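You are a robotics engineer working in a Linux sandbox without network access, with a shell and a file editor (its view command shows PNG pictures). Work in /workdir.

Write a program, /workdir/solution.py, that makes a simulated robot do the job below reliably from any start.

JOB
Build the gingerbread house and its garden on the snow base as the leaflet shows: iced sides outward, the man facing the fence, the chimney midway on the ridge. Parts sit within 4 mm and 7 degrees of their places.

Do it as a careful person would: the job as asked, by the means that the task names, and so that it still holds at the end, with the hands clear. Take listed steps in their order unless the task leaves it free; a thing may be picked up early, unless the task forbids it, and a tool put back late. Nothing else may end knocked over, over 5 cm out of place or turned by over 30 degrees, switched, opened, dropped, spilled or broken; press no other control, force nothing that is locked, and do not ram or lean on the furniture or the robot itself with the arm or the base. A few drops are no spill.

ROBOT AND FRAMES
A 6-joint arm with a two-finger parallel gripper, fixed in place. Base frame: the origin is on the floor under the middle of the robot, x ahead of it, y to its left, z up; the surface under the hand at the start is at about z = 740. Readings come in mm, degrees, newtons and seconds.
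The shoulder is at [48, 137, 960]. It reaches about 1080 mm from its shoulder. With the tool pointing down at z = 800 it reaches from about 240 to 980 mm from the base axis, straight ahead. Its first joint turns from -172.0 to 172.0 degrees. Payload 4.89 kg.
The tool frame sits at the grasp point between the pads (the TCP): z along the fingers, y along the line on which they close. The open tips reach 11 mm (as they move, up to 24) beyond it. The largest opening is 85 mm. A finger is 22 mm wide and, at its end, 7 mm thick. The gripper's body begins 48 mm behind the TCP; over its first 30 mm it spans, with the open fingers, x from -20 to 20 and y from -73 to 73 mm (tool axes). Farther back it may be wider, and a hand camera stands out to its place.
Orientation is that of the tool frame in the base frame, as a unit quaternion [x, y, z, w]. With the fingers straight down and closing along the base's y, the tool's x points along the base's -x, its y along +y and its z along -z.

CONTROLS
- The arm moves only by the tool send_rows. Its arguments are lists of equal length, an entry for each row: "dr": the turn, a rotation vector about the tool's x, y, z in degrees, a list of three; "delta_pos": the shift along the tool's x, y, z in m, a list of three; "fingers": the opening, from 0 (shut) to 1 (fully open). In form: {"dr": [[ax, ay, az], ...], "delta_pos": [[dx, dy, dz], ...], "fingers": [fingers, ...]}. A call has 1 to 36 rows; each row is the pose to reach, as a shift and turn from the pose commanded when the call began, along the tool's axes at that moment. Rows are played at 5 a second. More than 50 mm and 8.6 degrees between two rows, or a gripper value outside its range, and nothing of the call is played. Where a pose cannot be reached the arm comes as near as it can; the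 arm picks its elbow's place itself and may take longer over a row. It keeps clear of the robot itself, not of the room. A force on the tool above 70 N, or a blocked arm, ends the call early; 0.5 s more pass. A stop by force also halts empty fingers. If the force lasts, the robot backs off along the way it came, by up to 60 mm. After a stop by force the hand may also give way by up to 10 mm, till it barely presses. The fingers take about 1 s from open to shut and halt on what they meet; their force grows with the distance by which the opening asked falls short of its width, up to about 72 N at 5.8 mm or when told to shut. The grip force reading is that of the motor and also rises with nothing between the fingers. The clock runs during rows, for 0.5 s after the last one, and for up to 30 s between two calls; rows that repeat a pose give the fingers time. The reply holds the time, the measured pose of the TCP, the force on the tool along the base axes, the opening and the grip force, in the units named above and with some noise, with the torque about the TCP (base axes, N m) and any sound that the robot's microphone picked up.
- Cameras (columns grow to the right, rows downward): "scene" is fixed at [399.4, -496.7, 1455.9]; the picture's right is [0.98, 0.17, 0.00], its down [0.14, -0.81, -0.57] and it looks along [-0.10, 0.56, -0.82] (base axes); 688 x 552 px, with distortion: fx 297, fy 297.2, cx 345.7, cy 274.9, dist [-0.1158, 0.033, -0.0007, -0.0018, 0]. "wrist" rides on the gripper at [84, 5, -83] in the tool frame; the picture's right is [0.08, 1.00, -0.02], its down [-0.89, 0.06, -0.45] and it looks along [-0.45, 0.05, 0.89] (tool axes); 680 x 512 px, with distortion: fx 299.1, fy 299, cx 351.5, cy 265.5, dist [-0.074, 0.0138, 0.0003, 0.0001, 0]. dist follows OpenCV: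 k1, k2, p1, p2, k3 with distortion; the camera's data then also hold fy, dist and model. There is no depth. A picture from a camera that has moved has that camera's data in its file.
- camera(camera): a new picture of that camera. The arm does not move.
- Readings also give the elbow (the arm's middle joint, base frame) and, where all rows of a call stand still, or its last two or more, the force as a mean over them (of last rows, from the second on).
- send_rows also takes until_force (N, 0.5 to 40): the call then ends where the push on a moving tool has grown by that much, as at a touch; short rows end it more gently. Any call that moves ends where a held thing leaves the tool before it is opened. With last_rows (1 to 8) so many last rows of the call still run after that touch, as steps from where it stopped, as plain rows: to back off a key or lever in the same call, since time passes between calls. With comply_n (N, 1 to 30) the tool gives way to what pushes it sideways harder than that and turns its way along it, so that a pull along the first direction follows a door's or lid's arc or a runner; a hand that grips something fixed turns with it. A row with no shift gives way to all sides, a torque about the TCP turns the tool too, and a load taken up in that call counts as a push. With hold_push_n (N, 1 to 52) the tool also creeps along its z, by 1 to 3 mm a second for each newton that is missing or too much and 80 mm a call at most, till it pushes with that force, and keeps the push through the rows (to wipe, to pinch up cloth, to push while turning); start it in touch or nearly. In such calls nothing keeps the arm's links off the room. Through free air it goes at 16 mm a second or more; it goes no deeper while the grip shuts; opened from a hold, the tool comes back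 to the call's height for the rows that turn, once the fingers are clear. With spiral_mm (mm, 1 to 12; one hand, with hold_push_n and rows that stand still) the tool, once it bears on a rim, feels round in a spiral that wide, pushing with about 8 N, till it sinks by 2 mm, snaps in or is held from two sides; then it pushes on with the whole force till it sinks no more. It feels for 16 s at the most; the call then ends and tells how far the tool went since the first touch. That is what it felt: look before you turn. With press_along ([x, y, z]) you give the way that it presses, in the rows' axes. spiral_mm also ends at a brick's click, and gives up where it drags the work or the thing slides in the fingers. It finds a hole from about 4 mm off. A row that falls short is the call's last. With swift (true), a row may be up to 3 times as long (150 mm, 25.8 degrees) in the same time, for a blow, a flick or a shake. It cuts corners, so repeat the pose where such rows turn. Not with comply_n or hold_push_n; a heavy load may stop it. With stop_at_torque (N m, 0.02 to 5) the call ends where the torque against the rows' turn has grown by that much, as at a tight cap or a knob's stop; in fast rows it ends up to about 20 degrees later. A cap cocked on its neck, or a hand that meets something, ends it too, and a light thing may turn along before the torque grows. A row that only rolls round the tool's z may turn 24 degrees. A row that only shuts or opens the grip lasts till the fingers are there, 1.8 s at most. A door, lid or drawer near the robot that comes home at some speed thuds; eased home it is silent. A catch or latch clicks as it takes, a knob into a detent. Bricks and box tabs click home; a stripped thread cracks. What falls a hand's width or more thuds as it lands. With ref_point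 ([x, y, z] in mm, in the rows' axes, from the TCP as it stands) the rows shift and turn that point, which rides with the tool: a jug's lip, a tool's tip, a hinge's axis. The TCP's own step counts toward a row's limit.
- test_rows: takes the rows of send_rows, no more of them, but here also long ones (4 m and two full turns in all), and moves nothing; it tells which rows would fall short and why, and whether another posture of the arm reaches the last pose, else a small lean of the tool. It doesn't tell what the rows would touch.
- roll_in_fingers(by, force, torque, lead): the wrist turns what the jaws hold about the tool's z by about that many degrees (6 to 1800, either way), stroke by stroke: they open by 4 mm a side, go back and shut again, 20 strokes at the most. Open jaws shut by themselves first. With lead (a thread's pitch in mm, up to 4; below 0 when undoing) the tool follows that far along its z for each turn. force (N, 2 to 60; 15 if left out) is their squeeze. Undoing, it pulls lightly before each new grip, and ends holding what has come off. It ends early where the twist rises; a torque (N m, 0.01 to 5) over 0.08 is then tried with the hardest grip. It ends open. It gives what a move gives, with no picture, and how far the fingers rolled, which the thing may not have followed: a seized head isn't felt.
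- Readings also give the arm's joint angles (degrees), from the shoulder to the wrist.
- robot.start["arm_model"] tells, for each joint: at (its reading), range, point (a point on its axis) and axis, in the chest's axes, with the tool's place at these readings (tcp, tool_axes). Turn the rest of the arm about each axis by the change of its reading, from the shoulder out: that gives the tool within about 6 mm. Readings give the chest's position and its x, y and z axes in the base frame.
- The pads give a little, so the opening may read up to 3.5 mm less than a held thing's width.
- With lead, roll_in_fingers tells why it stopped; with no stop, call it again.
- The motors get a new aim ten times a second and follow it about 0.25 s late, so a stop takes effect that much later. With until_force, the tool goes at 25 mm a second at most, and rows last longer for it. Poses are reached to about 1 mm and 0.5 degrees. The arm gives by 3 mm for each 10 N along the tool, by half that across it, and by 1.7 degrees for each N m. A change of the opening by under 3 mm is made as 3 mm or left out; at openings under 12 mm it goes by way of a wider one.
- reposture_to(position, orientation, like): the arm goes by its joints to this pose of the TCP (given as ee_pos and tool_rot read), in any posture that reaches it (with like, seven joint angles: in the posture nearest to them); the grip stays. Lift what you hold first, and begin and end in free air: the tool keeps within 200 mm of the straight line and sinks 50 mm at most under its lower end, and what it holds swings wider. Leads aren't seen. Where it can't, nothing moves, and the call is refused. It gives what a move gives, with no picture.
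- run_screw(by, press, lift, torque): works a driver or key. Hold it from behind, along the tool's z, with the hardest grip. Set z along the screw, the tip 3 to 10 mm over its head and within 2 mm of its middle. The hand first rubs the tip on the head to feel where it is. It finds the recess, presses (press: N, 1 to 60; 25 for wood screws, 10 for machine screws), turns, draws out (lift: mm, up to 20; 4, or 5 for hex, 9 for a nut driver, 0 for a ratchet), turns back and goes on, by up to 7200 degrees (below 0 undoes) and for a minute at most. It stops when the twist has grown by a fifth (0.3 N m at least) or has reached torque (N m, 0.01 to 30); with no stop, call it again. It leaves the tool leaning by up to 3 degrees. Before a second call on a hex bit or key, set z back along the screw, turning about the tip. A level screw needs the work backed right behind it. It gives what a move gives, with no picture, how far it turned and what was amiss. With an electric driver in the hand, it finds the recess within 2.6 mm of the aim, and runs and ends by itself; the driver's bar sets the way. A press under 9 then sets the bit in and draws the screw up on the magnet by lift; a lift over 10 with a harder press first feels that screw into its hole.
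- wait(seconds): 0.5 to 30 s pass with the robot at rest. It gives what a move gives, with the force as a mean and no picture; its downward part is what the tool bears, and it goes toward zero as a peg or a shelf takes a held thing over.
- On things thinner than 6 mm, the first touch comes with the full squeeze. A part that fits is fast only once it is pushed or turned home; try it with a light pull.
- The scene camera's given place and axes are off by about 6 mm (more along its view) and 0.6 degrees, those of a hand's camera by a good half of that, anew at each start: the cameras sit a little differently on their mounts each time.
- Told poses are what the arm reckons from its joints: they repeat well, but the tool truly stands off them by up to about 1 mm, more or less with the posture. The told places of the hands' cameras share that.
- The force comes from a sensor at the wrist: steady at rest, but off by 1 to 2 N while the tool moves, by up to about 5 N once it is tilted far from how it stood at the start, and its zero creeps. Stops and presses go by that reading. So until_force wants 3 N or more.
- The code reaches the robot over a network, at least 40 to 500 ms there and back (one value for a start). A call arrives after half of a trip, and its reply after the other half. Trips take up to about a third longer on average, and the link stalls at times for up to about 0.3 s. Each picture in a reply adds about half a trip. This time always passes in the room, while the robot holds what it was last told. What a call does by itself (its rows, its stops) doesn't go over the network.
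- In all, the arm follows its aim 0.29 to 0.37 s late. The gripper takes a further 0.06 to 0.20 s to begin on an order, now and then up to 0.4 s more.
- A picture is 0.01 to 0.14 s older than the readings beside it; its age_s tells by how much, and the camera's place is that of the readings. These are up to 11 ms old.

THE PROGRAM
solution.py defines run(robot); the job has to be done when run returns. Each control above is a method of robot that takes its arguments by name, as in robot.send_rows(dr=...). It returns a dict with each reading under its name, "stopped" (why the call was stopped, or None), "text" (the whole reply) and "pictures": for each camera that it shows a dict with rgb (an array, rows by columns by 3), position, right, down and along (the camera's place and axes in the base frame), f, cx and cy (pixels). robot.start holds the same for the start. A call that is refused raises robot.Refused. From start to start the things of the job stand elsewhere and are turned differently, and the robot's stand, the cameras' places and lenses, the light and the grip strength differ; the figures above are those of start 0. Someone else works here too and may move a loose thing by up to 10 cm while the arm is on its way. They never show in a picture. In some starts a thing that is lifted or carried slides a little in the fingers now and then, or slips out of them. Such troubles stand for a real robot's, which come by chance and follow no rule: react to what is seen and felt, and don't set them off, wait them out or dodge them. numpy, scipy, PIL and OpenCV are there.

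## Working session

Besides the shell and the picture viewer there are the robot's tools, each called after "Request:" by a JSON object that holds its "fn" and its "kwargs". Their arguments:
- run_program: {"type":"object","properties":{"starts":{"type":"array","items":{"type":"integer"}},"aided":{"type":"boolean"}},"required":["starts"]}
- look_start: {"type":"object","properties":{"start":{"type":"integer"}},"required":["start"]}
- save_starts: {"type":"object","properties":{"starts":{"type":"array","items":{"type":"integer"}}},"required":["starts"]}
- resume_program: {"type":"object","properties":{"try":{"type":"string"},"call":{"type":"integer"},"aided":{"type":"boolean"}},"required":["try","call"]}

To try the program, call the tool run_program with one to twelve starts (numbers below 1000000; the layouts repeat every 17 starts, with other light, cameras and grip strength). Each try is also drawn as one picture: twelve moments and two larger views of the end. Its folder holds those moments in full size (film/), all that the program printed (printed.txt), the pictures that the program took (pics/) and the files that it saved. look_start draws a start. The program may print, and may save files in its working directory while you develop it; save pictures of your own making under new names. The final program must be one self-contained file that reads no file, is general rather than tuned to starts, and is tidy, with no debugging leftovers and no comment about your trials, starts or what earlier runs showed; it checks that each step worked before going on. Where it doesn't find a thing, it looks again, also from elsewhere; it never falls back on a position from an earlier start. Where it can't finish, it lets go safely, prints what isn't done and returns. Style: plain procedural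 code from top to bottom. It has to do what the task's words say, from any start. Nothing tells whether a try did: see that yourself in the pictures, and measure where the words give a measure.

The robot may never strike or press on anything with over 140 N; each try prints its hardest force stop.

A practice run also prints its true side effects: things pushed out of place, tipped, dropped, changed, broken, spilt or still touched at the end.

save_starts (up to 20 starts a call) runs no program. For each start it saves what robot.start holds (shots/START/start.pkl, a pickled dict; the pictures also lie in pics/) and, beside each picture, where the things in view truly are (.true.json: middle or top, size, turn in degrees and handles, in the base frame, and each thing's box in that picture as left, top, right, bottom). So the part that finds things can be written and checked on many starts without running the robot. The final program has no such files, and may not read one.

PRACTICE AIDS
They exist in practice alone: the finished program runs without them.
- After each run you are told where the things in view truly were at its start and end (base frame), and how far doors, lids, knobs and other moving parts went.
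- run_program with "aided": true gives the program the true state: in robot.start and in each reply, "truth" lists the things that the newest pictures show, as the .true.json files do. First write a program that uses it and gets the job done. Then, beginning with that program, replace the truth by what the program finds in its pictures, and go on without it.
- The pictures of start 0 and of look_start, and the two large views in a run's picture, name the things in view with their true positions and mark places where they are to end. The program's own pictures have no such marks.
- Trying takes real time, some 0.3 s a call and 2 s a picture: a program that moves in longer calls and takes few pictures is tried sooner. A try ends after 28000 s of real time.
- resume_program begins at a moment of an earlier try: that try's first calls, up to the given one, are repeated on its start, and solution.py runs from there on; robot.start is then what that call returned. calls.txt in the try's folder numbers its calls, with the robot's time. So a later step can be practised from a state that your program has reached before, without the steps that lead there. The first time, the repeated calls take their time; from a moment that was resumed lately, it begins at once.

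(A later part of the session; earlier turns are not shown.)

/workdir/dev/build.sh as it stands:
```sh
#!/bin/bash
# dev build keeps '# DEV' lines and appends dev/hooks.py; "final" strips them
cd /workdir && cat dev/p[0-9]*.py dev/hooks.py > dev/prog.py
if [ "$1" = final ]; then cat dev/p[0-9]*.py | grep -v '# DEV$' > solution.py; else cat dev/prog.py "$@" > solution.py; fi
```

```bash
cd /workdir && sed -n 305,415p dev/p9_job.py && cat dev/hooks.py && cat dev/story.py
```

```text
            carry([W.held], move)
            W.grip = inv(W.held.pose) @ W.tool
        note("regrip", share, six(inv(pads) @ move @ pads), truth_gap(W.held))  # DEV


# ---------------------------------------------------------------- setting a part in

HOVER = 24.0
PROBES = ((0, 0), (2.4, 0), (-2.4, 0), (4.8, 0), (-4.8, 0), (1.2, 2.2), (1.2, -2.2), (-1.2, 2.2), (-1.2, -2.2))


def engagement(kind, holder):
    """How far a part goes from its first touch till it is home."""
    return ({"roof": 14, "upper tree": 55}.get(kind, 11.5) if holder is W.base else 10) * W.scale


def last_slide(kind):
    """How much of its way a part may slide by itself, where the fingertips can't follow."""
    return 4.0 if "gumdrop" in kind else 7.0 if kind == "upper tree" else 0.0


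def over(place, height):
    """The tool's pose that holds the part so far short of a place."""
    return shift(*height * way_out(W.held.kind, place)) @ place @ W.grip


def height_over(place):
    return (W.tool @ inv(W.grip) - place)[:3, 3] @ way_out(W.held.kind, place)


def steady_force():
    take_reading(W.robot.wait(seconds=0.5))
    return W.force


def touch_down(place, force=3.5):
    """Lower the held part toward a place till it meets something. Returns how far short it is."""
    glide(over(place, -1 if is_round(W.held.kind) else -3), 1, until_force=force)
    if not still_held():
        raise Trouble(f"the {W.held.kind} slipped out")
    note("left", six(inv(place) @ W.tool @ inv(W.grip)), W.force)  # DEV
    return height_over(place)


def feel_slide(place, depth):
    """Stand a biscuit beside its slot, which levels it and tells how far it has slid in the fingers."""
    rim = shift(z=depth) @ place
    beside = max((rim @ shift(y=side) for side in (-6, 6)),
                 key=lambda pose: room_at(over(pose, 10)) + 20 * reachable(over(pose, 0)))
    glide(over(beside, max(5, height_over(rim))))
    slide = touch_down(beside) + 0.3
    note("SLID", slide)  # DEV
    glide(over(beside, slide + 6))
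    if slide > HOVER - 2:
        raise Trouble(f"something is in the way of the {W.held.kind}")
    if abs(slide) > 1.8:
        W.grip = inv(place) @ over(place, slide)
    if W.held_width > 10:
        check_grip(take_picture())


def corner_first(place, depth):
    """Poses that dip a corner of a biscuit's foot into its slot, lead it to the slot's end and level the foot.

    Set straight down, a corner may catch on the rim and turn the biscuit in the fingers.
    """
    frame = turn(z=atand(place[1, 1], place[0, 1]) - 90)
    points = apply(inv(frame) @ place, W.held.shape[0].edges[:, 0])
    foot = points[points[:, 2] < points[:, 2].min() + 1.5]
    middle, length = (foot.min(axis=0) + foot.max(axis=0)) / 2, np.ptp(foot[:, 0])
    ways = []
    for side, share in product((-1, 1), (1, 0.7, 0)):
        corner, dip = frame @ shift(*middle) @ shift(side * length / 2), share * min(5.0, length / 6)
        tilt, lead = side * atand(dip, length), side * 2.2 * np.sign(share)
        poses = [corner @ shift(along, 0, depth + height) @ turn(y=angle) @ inv(corner) @ place @ W.grip
                 for along, height, angle in ((-lead, 5, tilt), (-lead, -dip, tilt), (lead, -dip, tilt), (lead, -5, 0))]
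        room = min(min(clearance(pose, W.width, surroundings()), room_at(shift(z=10) @ pose)) - 9 * (not reachable(pose))
                   for pose in poses)
        ways.append((3 * min(room, 1) + share + W.dice.random() / 10, poses))
    note("way", [way[0] for way in ways], (-1, -.7, 0, 1, .7, 0)[np.argmax([way[0] for way in ways])])  # DEV
    return max(ways, key=lambda way: way[0])[1]


def slot_in(place, depth):
    """Lower a biscuit into its slot by touch, trying to either side of it if need be. True if it went in."""
    for aside in (0, 1.3, -1.3, 2.6, -2.6):
        spot = place @ shift(y=aside)
        feel_slide(place, depth)
        above, dipped, at_the_end, levelled = corner_first(spot, depth)
        glide(above)
        free = steady_force()
        if glide(dipped, 1, until_force=4.5):
            note("dipped", (steady_force() - free) @ place[:3, :3])  # DEV
            glide(at_the_end, 1)
            note("at end", (steady_force() - free) @ place[:3, :3])  # DEV
            follow(line(W.aim, levelled, 3, 0.8), until_force=7)
            note("levelled", (steady_force() - free) @ place[:3, :3])  # DEV
            if (steady_force() - free)[2] < 3 and touch_down(spot, 6) < 2:
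                return True
        glide(shift(z=depth + 8 - height_over(spot)) @ W.aim)
    return False


def slide_on(place, depth):
    """Lower an upper tree half onto the lower one, trying spots round it if need be. True if it went on."""
    for probe in sorted(PROBES[:1] + PROBES, key=norm):
        spot = place @ shift(*np.multiply(probe, 0.55))
        glide(over(spot, depth + HOVER))
        if touch_down(spot, float(np.clip(2 * W.squeeze, 5, 9))) < 21 * W.scale:
            return True
        glide(over(spot, depth + HOVER))


# ---- dev hooks
import pickle as _pk, time as _time, traceback as _tb
np.set_printoptions(precision=1, suppress=True, linewidth=200)
_LOG = []; _PICS = []; _STATES = []; _CALLS = []
def _fmt(a):
    if isinstance(a, (float, np.floating)): return '%.2f' % a
    if isinstance(a, (list, tuple)): return '(' + ' '.join(map(_fmt, a)) + ')'
    if isinstance(a, np.ndarray): return '[' + ' '.join('%.1f' % x for x in a.ravel()) + ']'
    return str(a)
def six(p): return np.r_[p[:3, 3], rotvec(p)]
def truth_gap(thing):
    T = [t for t in (_PICS[-1]['truth'] or [] if _PICS else []) if thing.kind.split()[-1] in t['name'] and thing.kind.split()[0] in t['name']]
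    if not T: return 'T?'
    m = middle_of(thing); t = min(T, key=lambda t: norm(t['centre'] - m))
    return 'T' + _fmt((t['centre'] - m) @ thing.pose[:3, :3]) + '/%.0f' % (t['tilt'] - np.degrees(np.arccos(min(1, thing.pose[2, 2]))))
def note(*a):
    s = 'c%d p%d t%.0f ' % (getattr(W, 'calls', 0), len(_PICS), getattr(W, 't', 0)) + ' '.join(map(_fmt, a))
    if not hasattr(W, 'calls'):
        if getattr(W, 'verbose', 0): print(s)
        return
    _LOG.append(s)
    _STATES.append(dict(text=s, pics=len(_PICS), tool=W.tool, grip=getattr(W, 'grip', None), things=[(t.kind, t.pose, t is W.held, any(t is b for b in W.built.values())) for t in W.things]))
class _Spy:
    def __init__(s, r): s.r = r; s.start = r.start; s.Refused = r.Refused; W.calls = 0
    def __getattr__(s, k):
        def f(**kw):
            W.calls += 1; r = getattr(s.r, k)(**kw); W.t = r.get('t', getattr(W, 't', 0))
            if k == 'camera':
                p = dict(r['pictures'][kw['camera']]); p.pop('rgb')
                _PICS.append(dict(pic=p, cam=kw['camera'], tool=W.tool, width=W.width, truth=r.get('truth'), call=W.calls))
            else:
                _CALLS.append((W.calls, {q: v for q, v in kw.items() if q not in ('dr', 'delta_pos', 'fingers')}, {q: v for q, v in r.items() if q not in ('pictures', 'truth', 'text')}))
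                ex = {q: r[q] for q in r if q not in s.start and q not in ('mean force', 'truth') and not q.startswith(('joints allow', 'stopped in', 'stops so'))}
                hp = ex.pop('hardest press of base, trunk or arm so far', None)
                if hp != getattr(W, 'hp', None): W.hp = hp; note('TROUBLE PRESS', hp); print('PRESS', hp, W.calls)
                if ex or (r['stopped'] and 'as was asked' not in r['stopped']): note('REPLY', (r['stopped'] or '')[:70], str(ex)[:150], np.array(r['wrist_force']))
            return r
        return f
_run = run
def run(robot):
    t0 = _time.time(); c0 = _time.process_time()
    try: _run(_Spy(robot))
    except Exception: note('CRASH', _tb.format_exc()); print(_tb.format_exc()[-600:])
    finally:
        open('log.txt', 'w').write('\n'.join(_LOG) + '\n')
        keep = {k: getattr(W, k, None) for k in ('mount', 'mount_error', 'scale', 'table', 'white', 'clutter', 'heights', 'spots')}
        _pk.dump(dict(pics=_PICS, states=_STATES, calls=_CALLS, W=keep, leaflets=[t.shape for t in W.things if t.kind == 'leaflet']), open('state.pkl', 'wb'))
        print('real %.0f cpu %.0f troubles %d' % (_time.time() - t0, _time.process_time() - c0, sum('TROUBLE' in l for l in _LOG)))
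# story.py TRY [from to]: the eventful lines
import sys,glob,re
for d in sorted(glob.glob(f'/workdir/runs/{sys.argv[1]}*/log.txt')):
    print('#',d.split('/')[-2]); L=open(d).read().split('\n'); pend=None; hot=False; prev=''
    for l in L:
        w=l.split()
        if len(w)<4 or w[0][0]!='c' or not w[0][1:].isdigit(): continue
        if len(sys.argv)>2 and not int(sys.argv[2])<=int(w[0][1:])<=int(sys.argv[3]): continue
        t=' '.join(w[3:]); t=re.sub(r'\[[^\]]*\](?!/)','',t); t=re.sub(r'(?<![\d])0\.','.',t).replace('TROUBLE the','!').replace('arm was stopped on its way','stop')
        s=f'{w[0]}{w[1]} '+' '.join(t.split())
        if w[3]=='==':
            if hot: print(s)
            else: pend=s
        elif w[3]=='placed' and hot: print(s); hot=False
        elif w[3] in('DROP','TROUBLE','fits','FOUND','FAILED','SLID','SPIRAL','upward','PROBE','DRAG') or (hot and w[3]=='icing') or 'left the tool' in l and 'row 4' not in l:
            if pend: print(pend); pend=None
            if '! stop' not in s or 'DROP' not in prev: print('  ',s[:120])
            hot=True; prev=s
```

```bash
cd /workdir && dev/build.sh && python3 -c "import ast;ast.parse(open('solution.py').read())" && tail -5 solution.py && df -h /workdir | tail -1 && du -sh runs
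```

```text
    finally:
        open('log.txt', 'w').write('\n'.join(_LOG) + '\n')
        keep = {k: getattr(W, k, None) for k in ('mount', 'mount_error', 'scale', 'table', 'white', 'clutter', 'heights', 'spots')}
        _pk.dump(dict(pics=_PICS, states=_STATES, calls=_CALLS, W=keep, leaflets=[t.shape for t in W.things if t.kind == 'leaflet']), open('state.pkl', 'wb'))
        print('real %.0f cpu %.0f troubles %d' % (_time.time() - t0, _time.process_time() - c0, sum('TROUBLE' in l for l in _LOG)))
/dev/vda        252G  8.2G   73G  11% /
6.7G	runs
```

Request:
{"fn": "run_program", "kwargs": {"starts": [247,248,249,250,251,252,253,254], "aided": true}}

```text
start 247: the program ran to its end; ended at 2032 s after 1017 calls; force stops 0; side effects: none; picture: runs/037_start247/film.png
truly, at the start (base frame, mm): snow base middle [691.0, 259.0, 741.0], turned -78.0 degrees; window gable middle [831.0, 503.0, 792.0], turned 56.0 degrees; door gable middle [801.0, 523.0, 792.0], turned 56.0 degrees; side wall middle [772.0, 543.0, 769.0], turned 56.0 degrees; roof panel middle [604.0, 485.0, 743.0], turned -110.0 degrees; lower tree half middle [812.0, 16.0, 770.0], turned 92.0 degrees; upper tree half middle [814.0, -69.0, 769.0], turned -88.0 degrees; biscuit fence middle [740.0, 14.0, 757.0], turned 92.0 degrees; cake pop middle [881.0, -160.0, 740.0], turned 90.0 degrees; side wall middle [742.0, 563.0, 769.0], turned -124.0 degrees; roof panel middle [594.0, -129.0, 743.0], turned 103.0 degrees; lower tree half middle [776.0, 15.0, 770.0], turned 92.0 degrees; upper tree half middle [779.0, -70.0, 769.0], turned -88.0 degrees; biscuit fence middle [704.0, 12.0, 757.0], turned 92.0 degrees; cake pop middle [827.0, -190.0, 740.0], turned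 -152.0 degrees; gingerbread man middle [743.0, -71.0, 771.0], turned 92.0 degrees
truly, at the end (base frame, mm): snow base middle [691.0, 258.0, 741.0], turned -78.0 degrees; window gable middle [785.0, 279.0, 794.0], turned 103.0 degrees; door gable middle [684.0, 257.0, 794.0], turned -77.0 degrees; side wall middle [745.0, 221.0, 771.0], turned 13.0 degrees; roof panel middle [743.0, 231.0, 831.0], turned 13.0 degrees; lower tree half middle [713.0, 368.0, 772.0], turned -78.0 degrees; upper tree half middle [757.0, 169.0, 788.0], turned 12.0 degrees; biscuit fence middle [585.0, 291.0, 759.0], turned 102.0 degrees; cake pop middle [622.0, 340.0, 769.0], turned -19.0 degrees; roof panel middle [726.0, 305.0, 831.0], turned -167.0 degrees; lower tree half middle [756.0, 169.0, 772.0], turned -78.0 degrees; upper tree half middle [713.0, 368.0, 788.0], turned 12.0 degrees; biscuit fence middle [609.0, 184.0, 759.0], turned 103.0 degrees; cake pop middle [640.0, 290.0, 769.0], turned 91.0 degrees; gingerbread man middle [660.0, 167.0, 773.0], turned -78.0 degrees; biscuit chimney middle [735.0, 268.0, 868.0], turned -77.0 degrees
Trying again, as the fingers did not get hold of the red gumdrop.
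Trying again, as the red gumdrop is not where it was.
The house and its garden are built.
real 2305 cpu 190 troubles 2

start 248: the program ran to its end; ended at 2057 s after 1138 calls; force stops 0; side effects: none; picture: runs/037_start248/film.png
truly, at the start (base frame, mm): snow base middle [522.0, 331.0, 744.0], turned -108.0 degrees; window gable middle [847.0, 530.0, 795.0], turned 82.0 degrees; door gable middle [811.0, 535.0, 795.0], turned 82.0 degrees; side wall middle [775.0, 540.0, 773.0], turned 82.0 degrees; roof panel middle [473.0, 601.0, 746.0], turned 64.0 degrees; lower tree half middle [824.0, 70.0, 774.0], turned 75.0 degrees; upper tree half middle [801.0, -12.0, 773.0], turned -105.0 degrees; biscuit fence middle [754.0, 90.0, 760.0], turned 75.0 degrees; cake pop middle [650.0, -130.0, 743.0], turned 53.0 degrees; side wall middle [739.0, 545.0, 773.0], turned 82.0 degrees; roof panel middle [594.0, 16.0, 746.0], turned -103.0 degrees; lower tree half middle [789.0, 80.0, 774.0], turned 75.0 degrees; upper tree half middle [766.0, -2.0, 773.0], turned -105.0 degrees; biscuit fence middle [720.0, 99.0, 760.0], turned 75.0 degrees; cake pop middle [425.0, 47.0, 743.0], turned 147.0 degrees; gingerbread man middle [732.0, 7.0, 774.0], turned 75.0 degrees
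truly, at the end (base frame, mm): snow base middle [522.0, 331.0, 744.0], turned -108.0 degrees; window gable middle [615.0, 301.0, 797.0], turned 72.0 degrees; door gable middle [516.0, 333.0, 797.0], turned -108.0 degrees; roof panel middle [578.0, 353.0, 835.0], turned 162.0 degrees; lower tree half middle [597.0, 414.0, 775.0], turned -108.0 degrees; upper tree half middle [597.0, 414.0, 792.0], turned -18.0 degrees; biscuit fence middle [413.0, 309.0, 762.0], turned -108.0 degrees; cake pop middle [492.0, 387.0, 773.0], turned 51.0 degrees; roof panel middle [553.0, 281.0, 835.0], turned -18.0 degrees; lower tree half middle [533.0, 220.0, 775.0], turned -108.0 degrees; upper tree half middle [533.0, 220.0, 792.0], turned 162.0 degrees; biscuit fence middle [447.0, 414.0, 762.0], turned 72.0 degrees; cake pop middle [507.0, 438.0, 773.0], turned 8.0 degrees; gingerbread man middle [449.0, 268.0, 776.0], turned -109.0 degrees; biscuit chimney middle [565.0, 317.0, 871.0], turned 72.0 degrees; red gumdrop middle [487.0, 342.0, 753.0], turned 115.0 degrees
The house and its garden are built.
real 2405 cpu 146 troubles 2

start 249: the program ran to its end; ended at 1789 s after 933 calls; force stops 0; side effects: none; picture: runs/037_start249/film.png
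truly, at the start (base frame, mm): snow base middle [629.0, 275.0, 746.0], turned -81.0 degrees; window gable middle [748.0, 543.0, 801.0], turned 91.0 degrees; door gable middle [709.0, 542.0, 801.0], turned 91.0 degrees; side wall middle [670.0, 541.0, 777.0], turned 91.0 degrees; roof panel middle [474.0, 597.0, 748.0], turned 101.0 degrees; lower tree half middle [751.0, 65.0, 778.0], turned 96.0 degrees; upper tree half middle [761.0, -27.0, 777.0], turned -84.0 degrees; biscuit fence middle [673.0, 57.0, 763.0], turned 96.0 degrees; cake pop middle [889.0, -111.0, 744.0], turned -152.0 degrees; side wall middle [631.0, 541.0, 777.0], turned 91.0 degrees; roof panel middle [407.0, -17.0, 748.0], turned -5.0 degrees; lower tree half middle [712.0, 61.0, 778.0], turned 96.0 degrees; upper tree half middle [722.0, -32.0, 777.0], turned -84.0 degrees; biscuit fence middle [634.0, 53.0, 763.0], turned 96.0 degrees; cake pop middle [712.0, -169.0, 744.0], turned 170.0 degrees; gingerbread man middle [683.0, -36.0, 779.0], turned 96.0 degrees
truly, at the end (base frame, mm): snow base middle [628.0, 275.0, 746.0], turned -81.0 degrees; window gable middle [733.0, 292.0, 804.0], turned 99.0 degrees; door gable middle [621.0, 274.0, 804.0], turned -81.0 degrees; side wall middle [685.0, 230.0, 779.0], turned 9.0 degrees; roof panel middle [671.0, 324.0, 844.0], turned -171.0 degrees; lower tree half middle [694.0, 173.0, 780.0], turned -81.0 degrees; upper tree half middle [695.0, 173.0, 797.0], turned 9.0 degrees; biscuit fence middle [515.0, 318.0, 765.0], turned 99.0 degrees; cake pop middle [559.0, 369.0, 777.0], turned 132.0 degrees; side wall middle [669.0, 336.0, 779.0], turned -171.0 degrees; roof panel middle [684.0, 242.0, 844.0], turned 9.0 degrees; lower tree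 half middle [660.0, 393.0, 780.0], turned -81.0 degrees; upper tree half middle [660.0, 394.0, 797.0], turned 9.0 degrees; biscuit fence middle [533.0, 200.0, 765.0], turned 99.0 degrees; cake pop middle [574.0, 317.0, 777.0], turned 112.0 degrees; gingerbread man middle [589.0, 177.0, 781.0], turned -81.0 degrees
The house and its garden are built.
real 2047 cpu 150 troubles 0

start 250: the program ran to its end; ended at 1735 s after 972 calls; force stops 0; side effects: none; picture: runs/037_start250/film.png
truly, at the start (base frame, mm): snow base middle [762.0, 133.0, 740.0], turned -91.0 degrees; window gable middle [889.0, 421.0, 792.0], turned 86.0 degrees; door gable middle [852.0, 424.0, 792.0], turned 86.0 degrees; side wall middle [816.0, 426.0, 769.0], turned 86.0 degrees; roof panel middle [590.0, 347.0, 742.0], turned -118.0 degrees; lower tree half middle [838.0, -116.0, 770.0], turned -109.0 degrees; upper tree half middle [813.0, -198.0, 769.0], turned -107.0 degrees; biscuit fence middle [769.0, -95.0, 756.0], turned 73.0 degrees; cake pop middle [608.0, -168.0, 739.0], turned 155.0 degrees; side wall middle [780.0, 429.0, 769.0], turned 86.0 degrees; roof panel middle [549.0, 17.0, 742.0], turned 164.0 degrees; lower tree half middle [804.0, -105.0, 770.0], turned 73.0 degrees; upper tree half middle [779.0, -188.0, 769.0], turned -107.0 degrees; biscuit fence middle [734.0, -84.0, 756.0], turned 73.0 degrees; cake pop middle [728.0, -327.0, 739.0], turned 86.0 degrees; gingerbread man middle [744.0, -177.0, 771.0], turned 73.0 degrees
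truly, at the end (base frame, mm): snow base middle [760.0, 130.0, 740.0], turned -90.0 degrees; window gable middle [858.0, 130.0, 794.0], turned 90.0 degrees; door gable middle [753.0, 130.0, 794.0], turned -90.0 degrees; side wall middle [806.0, 80.0, 771.0], turned 0.0 degrees; roof panel middle [806.0, 168.0, 832.0], turned 180.0 degrees; lower tree half middle [806.0, 26.0, 772.0], turned 90.0 degrees; upper tree half middle [806.0, 26.0, 788.0], turned 0.0 degrees; biscuit fence middle [662.0, 186.0, 758.0], turned 89.0 degrees; cake pop middle [712.0, 175.0, 769.0], turned 102.0 degrees; roof panel middle [806.0, 91.0, 832.0], turned 0.0 degrees; lower tree half middle [806.0, 233.0, 772.0], turned 90.0 degrees; upper tree half middle [807.0, 233.0, 788.0], turned 0.0 degrees; biscuit fence middle [662.0, 75.0, 758.0], turned 90.0 degrees; cake pop middle [710.0, 225.0, 769.0], turned 101.0 degrees; gingerbread man middle [710.0, 46.0, 773.0], turned -90.0 degrees; biscuit chimney middle [806.0, 130.0, 869.0], turned -90.0 degrees
Trying again, as the fingers did not get hold of the roof.
Trying again, as the roof is not where it was.
The house and its garden are built.
real 2038 cpu 151 troubles 2

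start 251: the program ran to its end; ended at 1823 s after 974 calls; force stops 0; side effects: none; picture: runs/037_start251/film.png
truly, at the start (base frame, mm): snow base middle [726.0, 247.0, 747.0], turned -84.0 degrees; window gable middle [762.0, 477.0, 799.0], turned 81.0 degrees; door gable middle [798.0, 472.0, 799.0], turned 81.0 degrees; side wall middle [727.0, 482.0, 776.0], turned 81.0 degrees; roof panel middle [443.0, 415.0, 749.0], turned -35.0 degrees; lower tree half middle [780.0, 12.0, 777.0], turned 93.0 degrees; upper tree half middle [783.0, -74.0, 776.0], turned -87.0 degrees; biscuit fence middle [707.0, 8.0, 763.0], turned 93.0 degrees; cake pop middle [535.0, 144.0, 746.0], turned -89.0 degrees; side wall middle [691.0, 488.0, 776.0], turned 81.0 degrees; roof panel middle [549.0, -43.0, 749.0], turned -104.0 degrees; lower tree half middle [743.0, 10.0, 777.0], turned 93.0 degrees; upper tree half middle [747.0, -76.0, 776.0], turned -87.0 degrees; biscuit fence middle [671.0, 7.0, 763.0], turned 93.0 degrees; cake pop middle [883.0, -164.0, 746.0], turned -115.0 degrees; gingerbread man middle [711.0, -77.0, 778.0], turned 93.0 degrees
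truly, at the end (base frame, mm): snow base middle [725.0, 249.0, 747.0], turned -84.0 degrees; window gable middle [823.0, 259.0, 801.0], turned 96.0 degrees; door gable middle [718.0, 249.0, 801.0], turned -84.0 degrees; side wall middle [776.0, 205.0, 778.0], turned 6.0 degrees; roof panel middle [766.0, 292.0, 838.0], turned -174.0 degrees; lower tree half middle [781.0, 151.0, 779.0], turned -84.0 degrees; upper tree half middle [761.0, 356.0, 795.0], turned -174.0 degrees; biscuit fence middle [633.0, 185.0, 765.0], turned 96.0 degrees; cake pop middle [666.0, 339.0, 776.0], turned 4.0 degrees; roof panel middle [774.0, 216.0, 838.0], turned 6.0 degrees; lower tree half middle [761.0, 356.0, 779.0], turned 96.0 degrees; upper tree half middle [781.0, 151.0, 795.0], turned 6.0 degrees; biscuit fence middle [623.0, 294.0, 765.0], turned 95.0 degrees; cake pop middle [675.0, 288.0, 776.0], turned 66.0 degrees; gingerbread man middle [684.0, 161.0, 780.0], turned -84.0 degrees; biscuit chimney middle [771.0, 254.0, 875.0], turned -84.0 degrees
The house and its garden are built.
real 2101 cpu 131 troubles 0

start 252: the program ran to its end; ended at 1528 s after 876 calls; force stops 0; side effects: none; picture: runs/037_start252/film.png
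truly, at the start (base frame, mm): snow base middle [641.0, 232.0, 742.0], turned -96.0 degrees; window gable middle [773.0, 482.0, 792.0], turned 89.0 degrees; door gable middle [808.0, 482.0, 792.0], turned 89.0 degrees; side wall middle [738.0, 483.0, 770.0], turned 89.0 degrees; roof panel middle [503.0, 500.0, 744.0], turned -162.0 degrees; lower tree half middle [762.0, -7.0, 770.0], turned 88.0 degrees; upper tree half middle [759.0, -90.0, 770.0], turned -92.0 degrees; biscuit fence middle [692.0, -4.0, 758.0], turned 88.0 degrees; cake pop middle [659.0, -257.0, 741.0], turned -6.0 degrees; side wall middle [703.0, 484.0, 770.0], turned 89.0 degrees; roof panel middle [556.0, -58.0, 744.0], turned -102.0 degrees; lower tree half middle [727.0, -6.0, 770.0], turned 88.0 degrees; upper tree half middle [724.0, -89.0, 770.0], turned -92.0 degrees; biscuit fence middle [656.0, -3.0, 758.0], turned 88.0 degrees; cake pop middle [602.0, -190.0, 741.0], turned -61.0 degrees; gingerbread man middle [689.0, -88.0, 771.0], turned 88.0 degrees
truly, at the end (base frame, mm): snow base middle [639.0, 230.0, 742.0], turned -95.0 degrees; window gable middle [734.0, 221.0, 794.0], turned 85.0 degrees; door gable middle [633.0, 231.0, 794.0], turned -95.0 degrees; roof panel middle [688.0, 263.0, 830.0], turned 175.0 degrees; lower tree half middle [693.0, 325.0, 772.0], turned -95.0 degrees; upper tree half middle [693.0, 326.0, 788.0], turned 175.0 degrees; biscuit fence middle [540.0, 186.0, 759.0], turned 84.0 degrees; cake pop middle [597.0, 279.0, 770.0], turned 71.0 degrees; side wall middle [688.0, 274.0, 771.0], turned 174.0 degrees; roof panel middle [680.0, 189.0, 830.0], turned -5.0 degrees; lower tree half middle [674.0, 127.0, 772.0], turned 85.0 degrees;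 upper tree half middle [675.0, 126.0, 788.0], turned -5.0 degrees; biscuit fence middle [550.0, 293.0, 759.0], turned 85.0 degrees; cake pop middle [600.0, 327.0, 770.0], turned -5.0 degrees; gingerbread man middle [584.0, 154.0, 773.0], turned -96.0 degrees; biscuit chimney middle [684.0, 226.0, 866.0], turned -95.0 degrees
The house and its garden are built.
real 1843 cpu 127 troubles 0

start 253: the program ran to its end; ended at 1820 s after 1026 calls; force stops 0; side effects: none; picture: runs/037_start253/film.png
truly, at the start (base frame, mm): snow base middle [729.0, 337.0, 754.0], turned -74.0 degrees; window gable middle [789.0, 606.0, 811.0], turned 93.0 degrees; door gable middle [829.0, 608.0, 811.0], turned 93.0 degrees; side wall middle [749.0, 604.0, 786.0], turned 93.0 degrees; roof panel middle [611.0, 593.0, 756.0], turned -99.0 degrees; lower tree half middle [868.0, 119.0, 787.0], turned -84.0 degrees; upper tree half middle [875.0, 24.0, 786.0], turned -86.0 degrees; biscuit fence middle [788.0, 113.0, 772.0], turned 94.0 degrees; cake pop middle [712.0, -77.0, 753.0], turned 67.0 degrees; side wall middle [709.0, 602.0, 786.0], turned 93.0 degrees; roof panel middle [504.0, 72.0, 756.0], turned 28.0 degrees; lower tree half middle [828.0, 116.0, 787.0], turned 94.0 degrees; upper tree half middle [835.0, 21.0, 786.0], turned -86.0 degrees; biscuit fence middle [748.0, 110.0, 772.0], turned 94.0 degrees; cake pop middle [654.0, -21.0, 753.0], turned 101.0 degrees; gingerbread man middle [795.0, 18.0, 788.0], turned 94.0 degrees
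truly, at the end (base frame, mm): snow base middle [729.0, 337.0, 754.0], turned -74.0 degrees; window gable middle [834.0, 367.0, 814.0], turned 106.0 degrees; door gable middle [722.0, 335.0, 814.0], turned -74.0 degrees; roof panel middle [789.0, 310.0, 856.0], turned 16.0 degrees; lower tree half middle [809.0, 241.0, 789.0], turned 106.0 degrees; upper tree half middle [809.0, 241.0, 807.0], turned 16.0 degrees; biscuit fence middle [641.0, 249.0, 774.0], turned 106.0 degrees; cake pop middle [666.0, 370.0, 786.0], turned 121.0 degrees; side wall middle [762.0, 404.0, 788.0], turned -164.0 degrees; roof panel middle [766.0, 392.0, 856.0], turned -164.0 degrees; lower tree half middle [747.0, 461.0, 789.0], turned -74.0 degrees; upper tree half middle [747.0, 462.0, 807.0], turned 16.0 degrees; biscuit fence middle [608.0, 367.0, 774.0], turned 106.0 degrees; cake pop middle [646.0, 424.0, 786.0], turned 125.0 degrees; gingerbread man middle [701.0, 233.0, 790.0], turned -74.0 degrees; biscuit chimney middle [777.0, 351.0, 896.0], turned -74.0 degrees
The house and its garden are built.
real 2112 cpu 147 troubles 1

start 254: the program ran to its end; ended at 1781 s after 1017 calls; force stops 0; side effects: none; picture: runs/037_start254/film.png
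truly, at the start (base frame, mm): snow base middle [757.0, -156.0, 754.0], turned -92.0 degrees; window gable middle [793.0, 97.0, 809.0], turned 93.0 degrees; door gable middle [832.0, 100.0, 809.0], turned 93.0 degrees; side wall middle [754.0, 95.0, 784.0], turned 93.0 degrees; roof panel middle [620.0, 195.0, 756.0], turned -96.0 degrees; lower tree half middle [842.0, -371.0, 785.0], turned 89.0 degrees; upper tree half middle [840.0, -463.0, 784.0], turned -91.0 degrees; biscuit fence middle [764.0, -369.0, 771.0], turned 89.0 degrees; cake pop middle [393.0, -338.0, 752.0], turned -31.0 degrees; side wall middle [715.0, 93.0, 784.0], turned 93.0 degrees; roof panel middle [603.0, -389.0, 756.0], turned -171.0 degrees; lower tree half middle [803.0, -370.0, 785.0], turned 89.0 degrees; upper tree half middle [801.0, -463.0, 784.0], turned -91.0 degrees; biscuit fence middle [725.0, -368.0, 771.0], turned 89.0 degrees; cake pop middle [942.0, -382.0, 752.0], turned -79.0 degrees; gingerbread man middle [762.0, -462.0, 787.0], turned 89.0 degrees
truly, at the end (base frame, mm): snow base middle [756.0, -157.0, 754.0], turned -92.0 degrees; window gable middle [863.0, -160.0, 811.0], turned 88.0 degrees; door gable middle [749.0, -156.0, 811.0], turned -92.0 degrees; roof panel middle [807.0, -117.0, 852.0], turned 178.0 degrees; lower tree half middle [802.0, -270.0, 788.0], turned -92.0 degrees; upper tree half middle [803.0, -269.0, 805.0], turned 178.0 degrees; biscuit fence middle [650.0, -213.0, 773.0], turned 88.0 degrees; cake pop middle [707.0, -52.0, 784.0], turned -2.0 degrees; side wall middle [808.0, -105.0, 787.0], turned 178.0 degrees; roof panel middle [805.0, -200.0, 852.0], turned -2.0 degrees; lower tree half middle [810.0, -47.0, 788.0], turned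 88.0 degrees; upper tree half middle [810.0, -48.0, 805.0], turned 178.0 degrees; biscuit fence middle [653.0, -93.0, 773.0], turned 88.0 degrees; cake pop middle [708.0, -107.0, 784.0], turned 72.0 degrees; gingerbread man middle [700.0, -245.0, 789.0], turned -92.0 degrees; biscuit chimney middle [806.0, -158.0, 892.0], turned -92.0 degrees
The house and its garden are built.
real 2117 cpu 144 troubles 0
```

```bash
cd /workdir && ls runs/037_start247 && ls runs/037_start247/film | head -30 && cat runs/037_start247/printed.txt | head && cd dev && python3 story.py 037
```

```text
calls.txt
film
film.png
log.txt
pics
printed.txt
solution.py
state.pkl
00_0s.png
01_42s.png
02_79s.png
03_199s.png
04_313s.png
05_491s.png
06_671s.png
07_934s.png
08_1153s.png
09_1435s.png
10_1682s.png
11_2032s.png
Trying again, as the fingers did not get hold of the red gumdrop.
Trying again, as the red gumdrop is not where it was.
The house and its garden are built.
real 2305 cpu 190 troubles 2
# 037_start247
c82p42 == window gable 3.57 6.61
   c100p45 SLID -.24
c119p48 placed window gable .63 1.62 1.11 T[.0 1.0 -.8]/-0 (.63 .53 .60)
c119p48 == side wall 2.82 6.61
   c139p51 SLID -.98
c158p54 placed side wall .80 2.13 2.31 T[.9 .4 -1.2]/-0 (.80 .67 .74)
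c158p54 == side wall 7.91 6.61
   c176p57 SLID -1.08
c196p60 placed side wall .68 1.16 .23 T[-.6 .1 -1.2]/-0 (.68 .56 .59)
c196p60 == door gable 3.34 6.61
   c215p63 SLID -.33
c234p66 placed door gable .71 1.69 .44 T[.5 -.7 -1.2]/-0 (.71 .59 .59)
c347p85 == lower tree 1.71 5.67
   c373p88 SLID -.89
c392p91 placed lower tree .51 2.20 .47 T[-1.2 .6 -1.7]/-0 (.51 .43 .43)
c392p91 == lower tree 1.61 5.67
   c418p94 SLID -.84
c437p97 placed lower tree .49 2.36 .22 T[.5 1.1 -1.5]/-0 (.49 .41 .41)
c585p119 == red gumdrop 5.86 15.11
   c623p121 ! fingers did not get hold of the red gumdrop
c623p121 == red gumdrop 5.88 15.11
   c628p123 ! red gumdrop is not where it was
   c649p133 fits (.68 -.26 -.14 .14 -.13 .10 .00 .00)
   c657p137 FOUND red gumdrop .70 T?
c657p137 == red gumdrop 5.86 15.11
c696p142 placed red gumdrop .40 2.10 3.63 T? (.40 .38)
c850p161 == man 1.60 6.61
   c872p164 SLID -.09
c891p167 placed man .53 .51 .52 T[.0 -1.0 -1.0]/-0 (.53 .44 .45)
c891p167 == fence 1.62 60.47
   c925p170 SLID -.27
c945p174 placed fence .62 1.36 2.13 T[-.1 .2 -.8]/-0 (.62 .52 .52)
c945p174 == fence 1.62 60.47
   c979p177 SLID -.27
c999p181 placed fence .64 1.05 2.53 T[-.1 -.5 -.9]/-0 (.64 .53 .53)
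# 037_start248
c64p33 == window gable 4.63 6.65
   c80p36 SLID -.35
c99p39 placed window gable .60 1.60 .30 T[-2.1 1.2 -.2]/0 (.60 .51 .52)
c99p39 == side wall 2.79 6.65
   c121p42 SLID -.44
c141p45 placed side wall .52 1.09 2.77 T[-1.2 1.5 -.1]/0 (.52 .43 .47)
c141p45 == side wall 7.89 6.65
   c167p48 SLID -.59
c186p51 placed side wall .71 1.04 .31 T[-1.0 -1.2 -1.0]/0 (.71 .59 .60)
c186p51 == door gable 3.36 6.65
   c218p54 SLID -1.26
c237p57 placed door gable .55 5.18 5.22 T[-2.9 -.1 4.2]/5 (.41 .55 .34)
   c245p61 TROUBLE not seen home
c245p61 == door gable 2.71 6.65
   c272p64 SLID 4.79
   c279p64 SLID -2.60
c298p67 placed door gable .55 8.44 6.88 T[7.3 .5 5.4]/7 (.36 .55 .27)
   c306p71 TROUBLE not seen home
c306p71 == door gable 2.72 6.65
   c331p74 SLID -1.11
c350p77 placed door gable .63 1.45 .35 T[1.3 -.4 -.9]/-0 (.63 .55 .55)
c470p92 == lower tree 1.71 5.70
   c494p95 SLID -1.10
c514p98 placed lower tree .54 1.91 .73 T[-1.4 .5 -.8]/-0 (.54 .45 .45)
c514p98 == lower tree 1.62 5.70
   c538p101 SLID -1.84
c557p104 placed lower tree .53 2.49 .83 T[.3 .0 -1.1]/-0 (.53 .44 .44)
c714p126 == red gumdrop 6.26 15.20
   c751p129 PROBE missed
   c764p129 PROBE missed
   c777p129 PROBE missed
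   c792p129 PROBE missed
   c811p129 PROBE missed
   c830p129 PROBE missed
c854p131 placed red gumdrop .59 1.58 2.50 T? (.59 .54)
c933p141 == man 1.58 6.65
   c959p144 SLID -.24
c978p147 placed man .51 .60 1.60 T[1.4 .3 -.7]/-0 (.51 .42 .42)
c978p147 == fence 1.61 60.83
   c1014p150 SLID -2.33
c1034p154 placed fence .61 1.16 2.55 T[.9 -.0 -.9]/-0 (.61 .51 .51)
c1034p154 == fence 1.61 60.83
   c1070p157 SLID -2.25
c1090p161 placed fence .56 1.45 .73 T[.3 .9 -1.2]/-0 (.56 .47 .47)
# 037_start249
c70p36 == window gable 3.30 7.25
   c91p39 SLID -1.09
c110p42 placed window gable .65 1.94 .40 T[-.6 -.4 .1]/-0 (.65 .54 .57)
c110p42 == side wall 2.80 7.25
   c132p45 SLID -1.89
c151p48 placed side wall .92 2.04 1.37 T[-.3 -.1 -.2]/-0 (.92 .77 .77)
c151p48 == side wall 9.19 7.25
   c169p51 SLID -.92
c188p54 placed side wall .91 1.49 .46 T[.0 -.2 .0]/-0 (.91 .76 .76)
c188p54 == door gable 3.01 7.25
   c204p57 SLID -1.54
c223p60 placed door gable .61 1.82 .53 T[.3 .3 -.2]/-0 (.61 .51 .57)
c343p79 == lower tree 1.91 6.21
   c359p82 SLID -.90
   c366p82 SLID -.90
c385p85 placed lower tree .66 2.92 .79 T[-1.0 -.0 -.2]/-0 (.66 .55 .55)
c385p85 == lower tree 1.65 6.21
   c407p88 SLID -.97
c426p91 placed lower tree .60 2.50 .24 T[.5 .3 -.2]/-0 (.60 .51 .51)
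c728p134 == man 1.57 7.25
   c750p137 SLID .68
c769p140 placed man .61 .60 1.34 T[-.9 .8 .1]/-0 (.61 .51 .51)
c769p140 == fence 1.37 66.26
   c803p143 SLID .11
c823p147 placed fence .64 1.44 3.13 T[-1.0 -.6 -.6]/-0 (.64 .53 .53)
c823p147 == fence 1.37 66.26
   c857p150 SLID -.70
   c865p151 SLID -1.54
c885p155 placed fence .60 1.21 1.14 T[-.5 1.0 -.7]/-0 (.60 .50 .50)
# 037_start250
c64p33 == window gable 4.70 6.72
   c81p36 SLID -.39
c101p39 placed window gable .54 1.55 .20 T[.4 -.1 -.3]/0 (.54 .45 .46)
c101p39 == side wall 2.89 6.72
   c119p42 SLID .14
c138p45 placed side wall .75 1.65 1.01 T[-.3 .5 -.0]/0 (.75 .66 .66)
c138p45 == side wall 8.52 6.72
   c154p48 SLID -.03
c174p51 placed side wall .70 1.50 .64 T[.7 -.0 -.1]/0 (.70 .60 .60)
c174p51 == door gable 3.39 6.72
   c190p54 SLID -.53
c209p57 placed door gable .57 1.66 .12 T[-.6 .6 -.6]/0 (.57 .47 .47)
c248p62 == roof 3.41 21.11
   c297p64 ! fingers did not get hold of the roof
c297p64 == roof 3.41 21.11
   c301p66 ! roof is not where it was
   c322p76 fits (.66 .01 .02 .66 .02 .48 .12)
   c330p80 FOUND roof .70 T[-.4 .6 -.1]/0
c330p80 == roof 3.41 21.11
c373p85 placed roof .84 1.89 .45 T[-.9 -.8 -.4]/0 (.84 .70)
c398p90 == lower tree 1.72 5.76
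   c438p93 SLID -.72
   c451p93 SLID -.82
   c458p93 SLID -.72
c477p96 placed lower tree .64 1.99 .48 T[.6 -.4 -.0]/-0 (.64 .53 .53)
c477p96 == lower tree 1.63 5.76
   c502p99 SLID -.40
c522p102 placed lower tree .60 2.12 .88 T[1.0 .5 -.3]/-0 (.60 .50 .50)
c809p143 == man 1.57 6.72
   c829p146 SLID .27
c848p149 placed man .64 .81 .42 T[-.8 .6 -.1]/-0 (.64 .53 .54)
c848p149 == fence 1.53 61.40
   c880p152 SLID .20
   c888p153 SLID -.32
c908p157 placed fence .59 1.26 3.25 T[-.4 -.3 -.7]/-0 (.59 .50 .50)
c908p157 == fence 1.53 61.40
   c942p160 SLID -.05
c962p164 placed fence .56 1.44 2.16 T[-1.0 .8 -1.0]/-0 (.56 .47 .46)
# 037_start251
c70p36 == window gable 3.05 6.68
   c88p39 SLID .50
c107p42 placed window gable .58 1.21 .95 T[.4 .3 .2]/0 (.58 .49 .51)
c107p42 == side wall 2.49 6.68
   c129p45 SLID -1.58
c148p48 placed side wall .84 1.94 1.70 T[.1 .2 -.0]/0 (.84 .70 .69)
c148p48 == side wall 2.79 6.68
   c168p51 SLID -.71
c188p54 placed side wall .74 1.32 1.75 T[-.1 .1 .2]/0 (.74 .61 .64)
c188p54 == door gable 2.70 6.68
   c210p57 SLID -.13
c229p60 placed door gable .66 1.59 .78 T[-.3 .0 -.3]/0 (.66 .55 .57)
c346p75 == lower tree 1.75 5.73
   c412p78 SLID -1.26
c431p81 placed lower tree .58 1.99 .75 T[1.2 .1 -.0]/1 (.58 .49 .49)
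c431p81 == lower tree 1.64 5.73
   c498p84 SLID -.82
c517p87 placed lower tree .55 1.88 .65 T[.7 .7 -.2]/0 (.55 .46 .46)
c809p124 == man 1.58 6.68
   c829p127 SLID .15
c848p130 placed man .59 .54 .54 T[.3 .4 -.1]/0 (.59 .50 .50)
c848p130 == fence 1.58 61.10
   c880p133 SLID -.47
c900p137 placed fence .64 1.43 3.41 T[-.5 -.7 -.6]/0 (.64 .53 .53)
c900p137 == fence 1.58 61.10
   c936p140 SLID -.17
   c944p141 SLID -.41
c964p145 placed fence .63 2.10 2.37 T[-.6 .2 -.7]/0 (.63 .53 .52)
# 037_start252
c64p33 == window gable 2.94 6.49
   c80p36 SLID -.24
c99p39 placed window gable .61 1.28 .90 T[-.4 .5 -.6]/-0 (.61 .51 .56)
c99p39 == side wall 2.48 6.49
   c115p42 SLID -.88
c134p45 placed side wall .82 1.44 1.51 T[-.0 .2 -1.5]/-0 (.82 .68 .68)
c134p45 == side wall 2.79 6.49
   c156p48 SLID -.99
c176p51 placed side wall .80 .93 1.47 T[.0 .3 -1.0]/-0 (.80 .67 .68)
c176p51 == door gable 3.20 6.49
   c194p54 SLID -.78
c213p57 placed door gable .63 1.51 .15 T[-.0 -.3 -.9]/-0 (.63 .52 .53)
c323p72 == lower tree 1.84 5.56
   c343p75 SLID -.62
   c350p75 SLID -.82
c369p78 placed lower tree .53 2.15 .65 T[-1.3 .4 -1.8]/-0 (.53 .44 .44)
c369p78 == lower tree 1.58 5.56
   c385p81 SLID -1.28
c404p84 placed lower tree .54 2.00 .21 T[-.8 -1.3 -1.8]/-0 (.54 .45 .45)
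c713p121 == man 1.63 6.49
   c733p124 SLID -.34
c752p127 placed man .56 .39 .50 T[-.1 -.6 -1.4]/-0 (.56 .48 .47)
c752p127 == fence 1.69 59.35
   c786p130 SLID .15
   c794p131 SLID -1.49
c814p135 placed fence .55 1.04 2.07 T[.5 -.1 -1.3]/-0 (.55 .46 .46)
c814p135 == fence 1.69 59.35
   c846p138 SLID .40
c866p142 placed fence .60 1.17 2.65 T[-.3 -.5 -1.7]/-0 (.60 .50 .50)
# 037_start253
c64p33 == window gable 4.95 7.43
   c106p36 SLID -1.67
c125p39 placed window gable .51 1.52 .41 T[.4 -.1 .4]/-0 (.51 .43 .44)
c125p39 == side wall 2.91 7.43
   c163p42 SLID -1.90
c182p45 placed side wall .85 1.48 1.26 T[.3 -.6 -.1]/-0 (.85 .70 .70)
c182p45 == side wall 3.34 7.43
   c220p48 SLID -1.77
c240p51 placed side wall .66 5.57 6.18 T[2.8 .7 4.9]/6 (.46 .66 .56)
   c248p55 TROUBLE not seen home
c248p55 == side wall 2.62 7.43
   c284p58 SLID -1.81
c304p61 placed side wall .65 1.70 .60 T[.8 1.1 -.3]/-0 (.65 .56 .58)
c304p61 == door gable 6.31 7.43
   c342p64 SLID -1.76
c361p67 placed door gable .49 1.66 1.18 T[-.7 -.4 .2]/-0 (.49 .41 .41)
c481p86 == lower tree 2.04 6.36
   c503p89 SLID -.76
c522p92 placed lower tree .44 2.57 .41 T[-.8 -.4 -.4]/-0 (.44 .36 .36)
c522p92 == lower tree 1.75 6.36
   c542p95 SLID -1.52
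c562p98 placed lower tree .44 2.37 .68 T[-.4 -.2 -.5]/-0 (.44 .37 .37)
c839p135 == man 1.64 7.43
   c881p138 SLID -1.94
c900p141 placed man .59 1.05 .97 T[-1.4 1.0 -.4]/-0 (.59 .49 .50)
c900p141 == fence 1.29 67.89
   c935p144 SLID -1.80
c955p148 placed fence .65 1.66 3.25 T[-.2 1.0 -.4]/-0 (.65 .54 .54)
c955p148 == fence 1.29 67.89
   c996p151 SLID -1.80
   c1003p152 REPLY stopped in row 5: the held thing left the tool; the commanded pose is {}
c1016p155 placed fence .67 1.07 2.83 T[-1.6 -.0 -.4]/-0 (.67 .55 .55)
# 037_start254
c82p42 == window gable 3.30 7.22
   c124p45 SLID -.43
c143p48 placed window gable .61 1.08 .31 T[-.0 1.5 -.6]/0 (.61 .51 .51)
c143p48 == side wall 2.89 7.22
   c179p51 SLID -1.06
c198p54 placed side wall .89 1.71 1.72 T[.6 .5 -.4]/0 (.89 .74 .74)
c198p54 == side wall 2.97 7.22
   c240p57 SLID -1.07
c259p60 placed side wall .83 1.46 1.02 T[-1.1 .5 -.3]/0 (.83 .69 .70)
c259p60 == door gable 3.01 7.22
   c301p63 SLID -.88
c320p66 placed door gable .62 1.65 .86 T[-.2 -.9 -1.1]/0 (.62 .52 .52)
c443p81 == lower tree 1.88 6.18
   c465p84 SLID -.83
c484p87 placed lower tree .59 1.62 .56 T[.4 -.6 -.1]/0 (.59 .49 .49)
c484p87 == lower tree 1.65 6.18
   c507p90 SLID -.95
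c526p93 placed lower tree .64 1.28 .43 T[.6 1.0 -.1]/0 (.64 .54 .54)
c804p130 == man 1.58 7.22
   c842p133 SLID .18
   c849p133 SLID .28
   c856p133 SLID .17
c875p136 placed man .59 .44 .70 T[-.3 -.2 -.4]/0 (.59 .49 .49)
c875p136 == fence 1.36 65.97
   c917p139 SLID .05
   c925p140 SLID -1.20
c945p144 placed fence .62 1.11 1.79 T[.6 -.7 -1.0]/0 (.62 .52 .52)
c945p144 == fence 1.32 65.97
   c979p147 SLID -.10
   c987p148 SLID -1.77
c1007p152 placed fence .63 1.64 3.29 T[-.4 .4 -1.0]/0 (.63 .53 .53)
```

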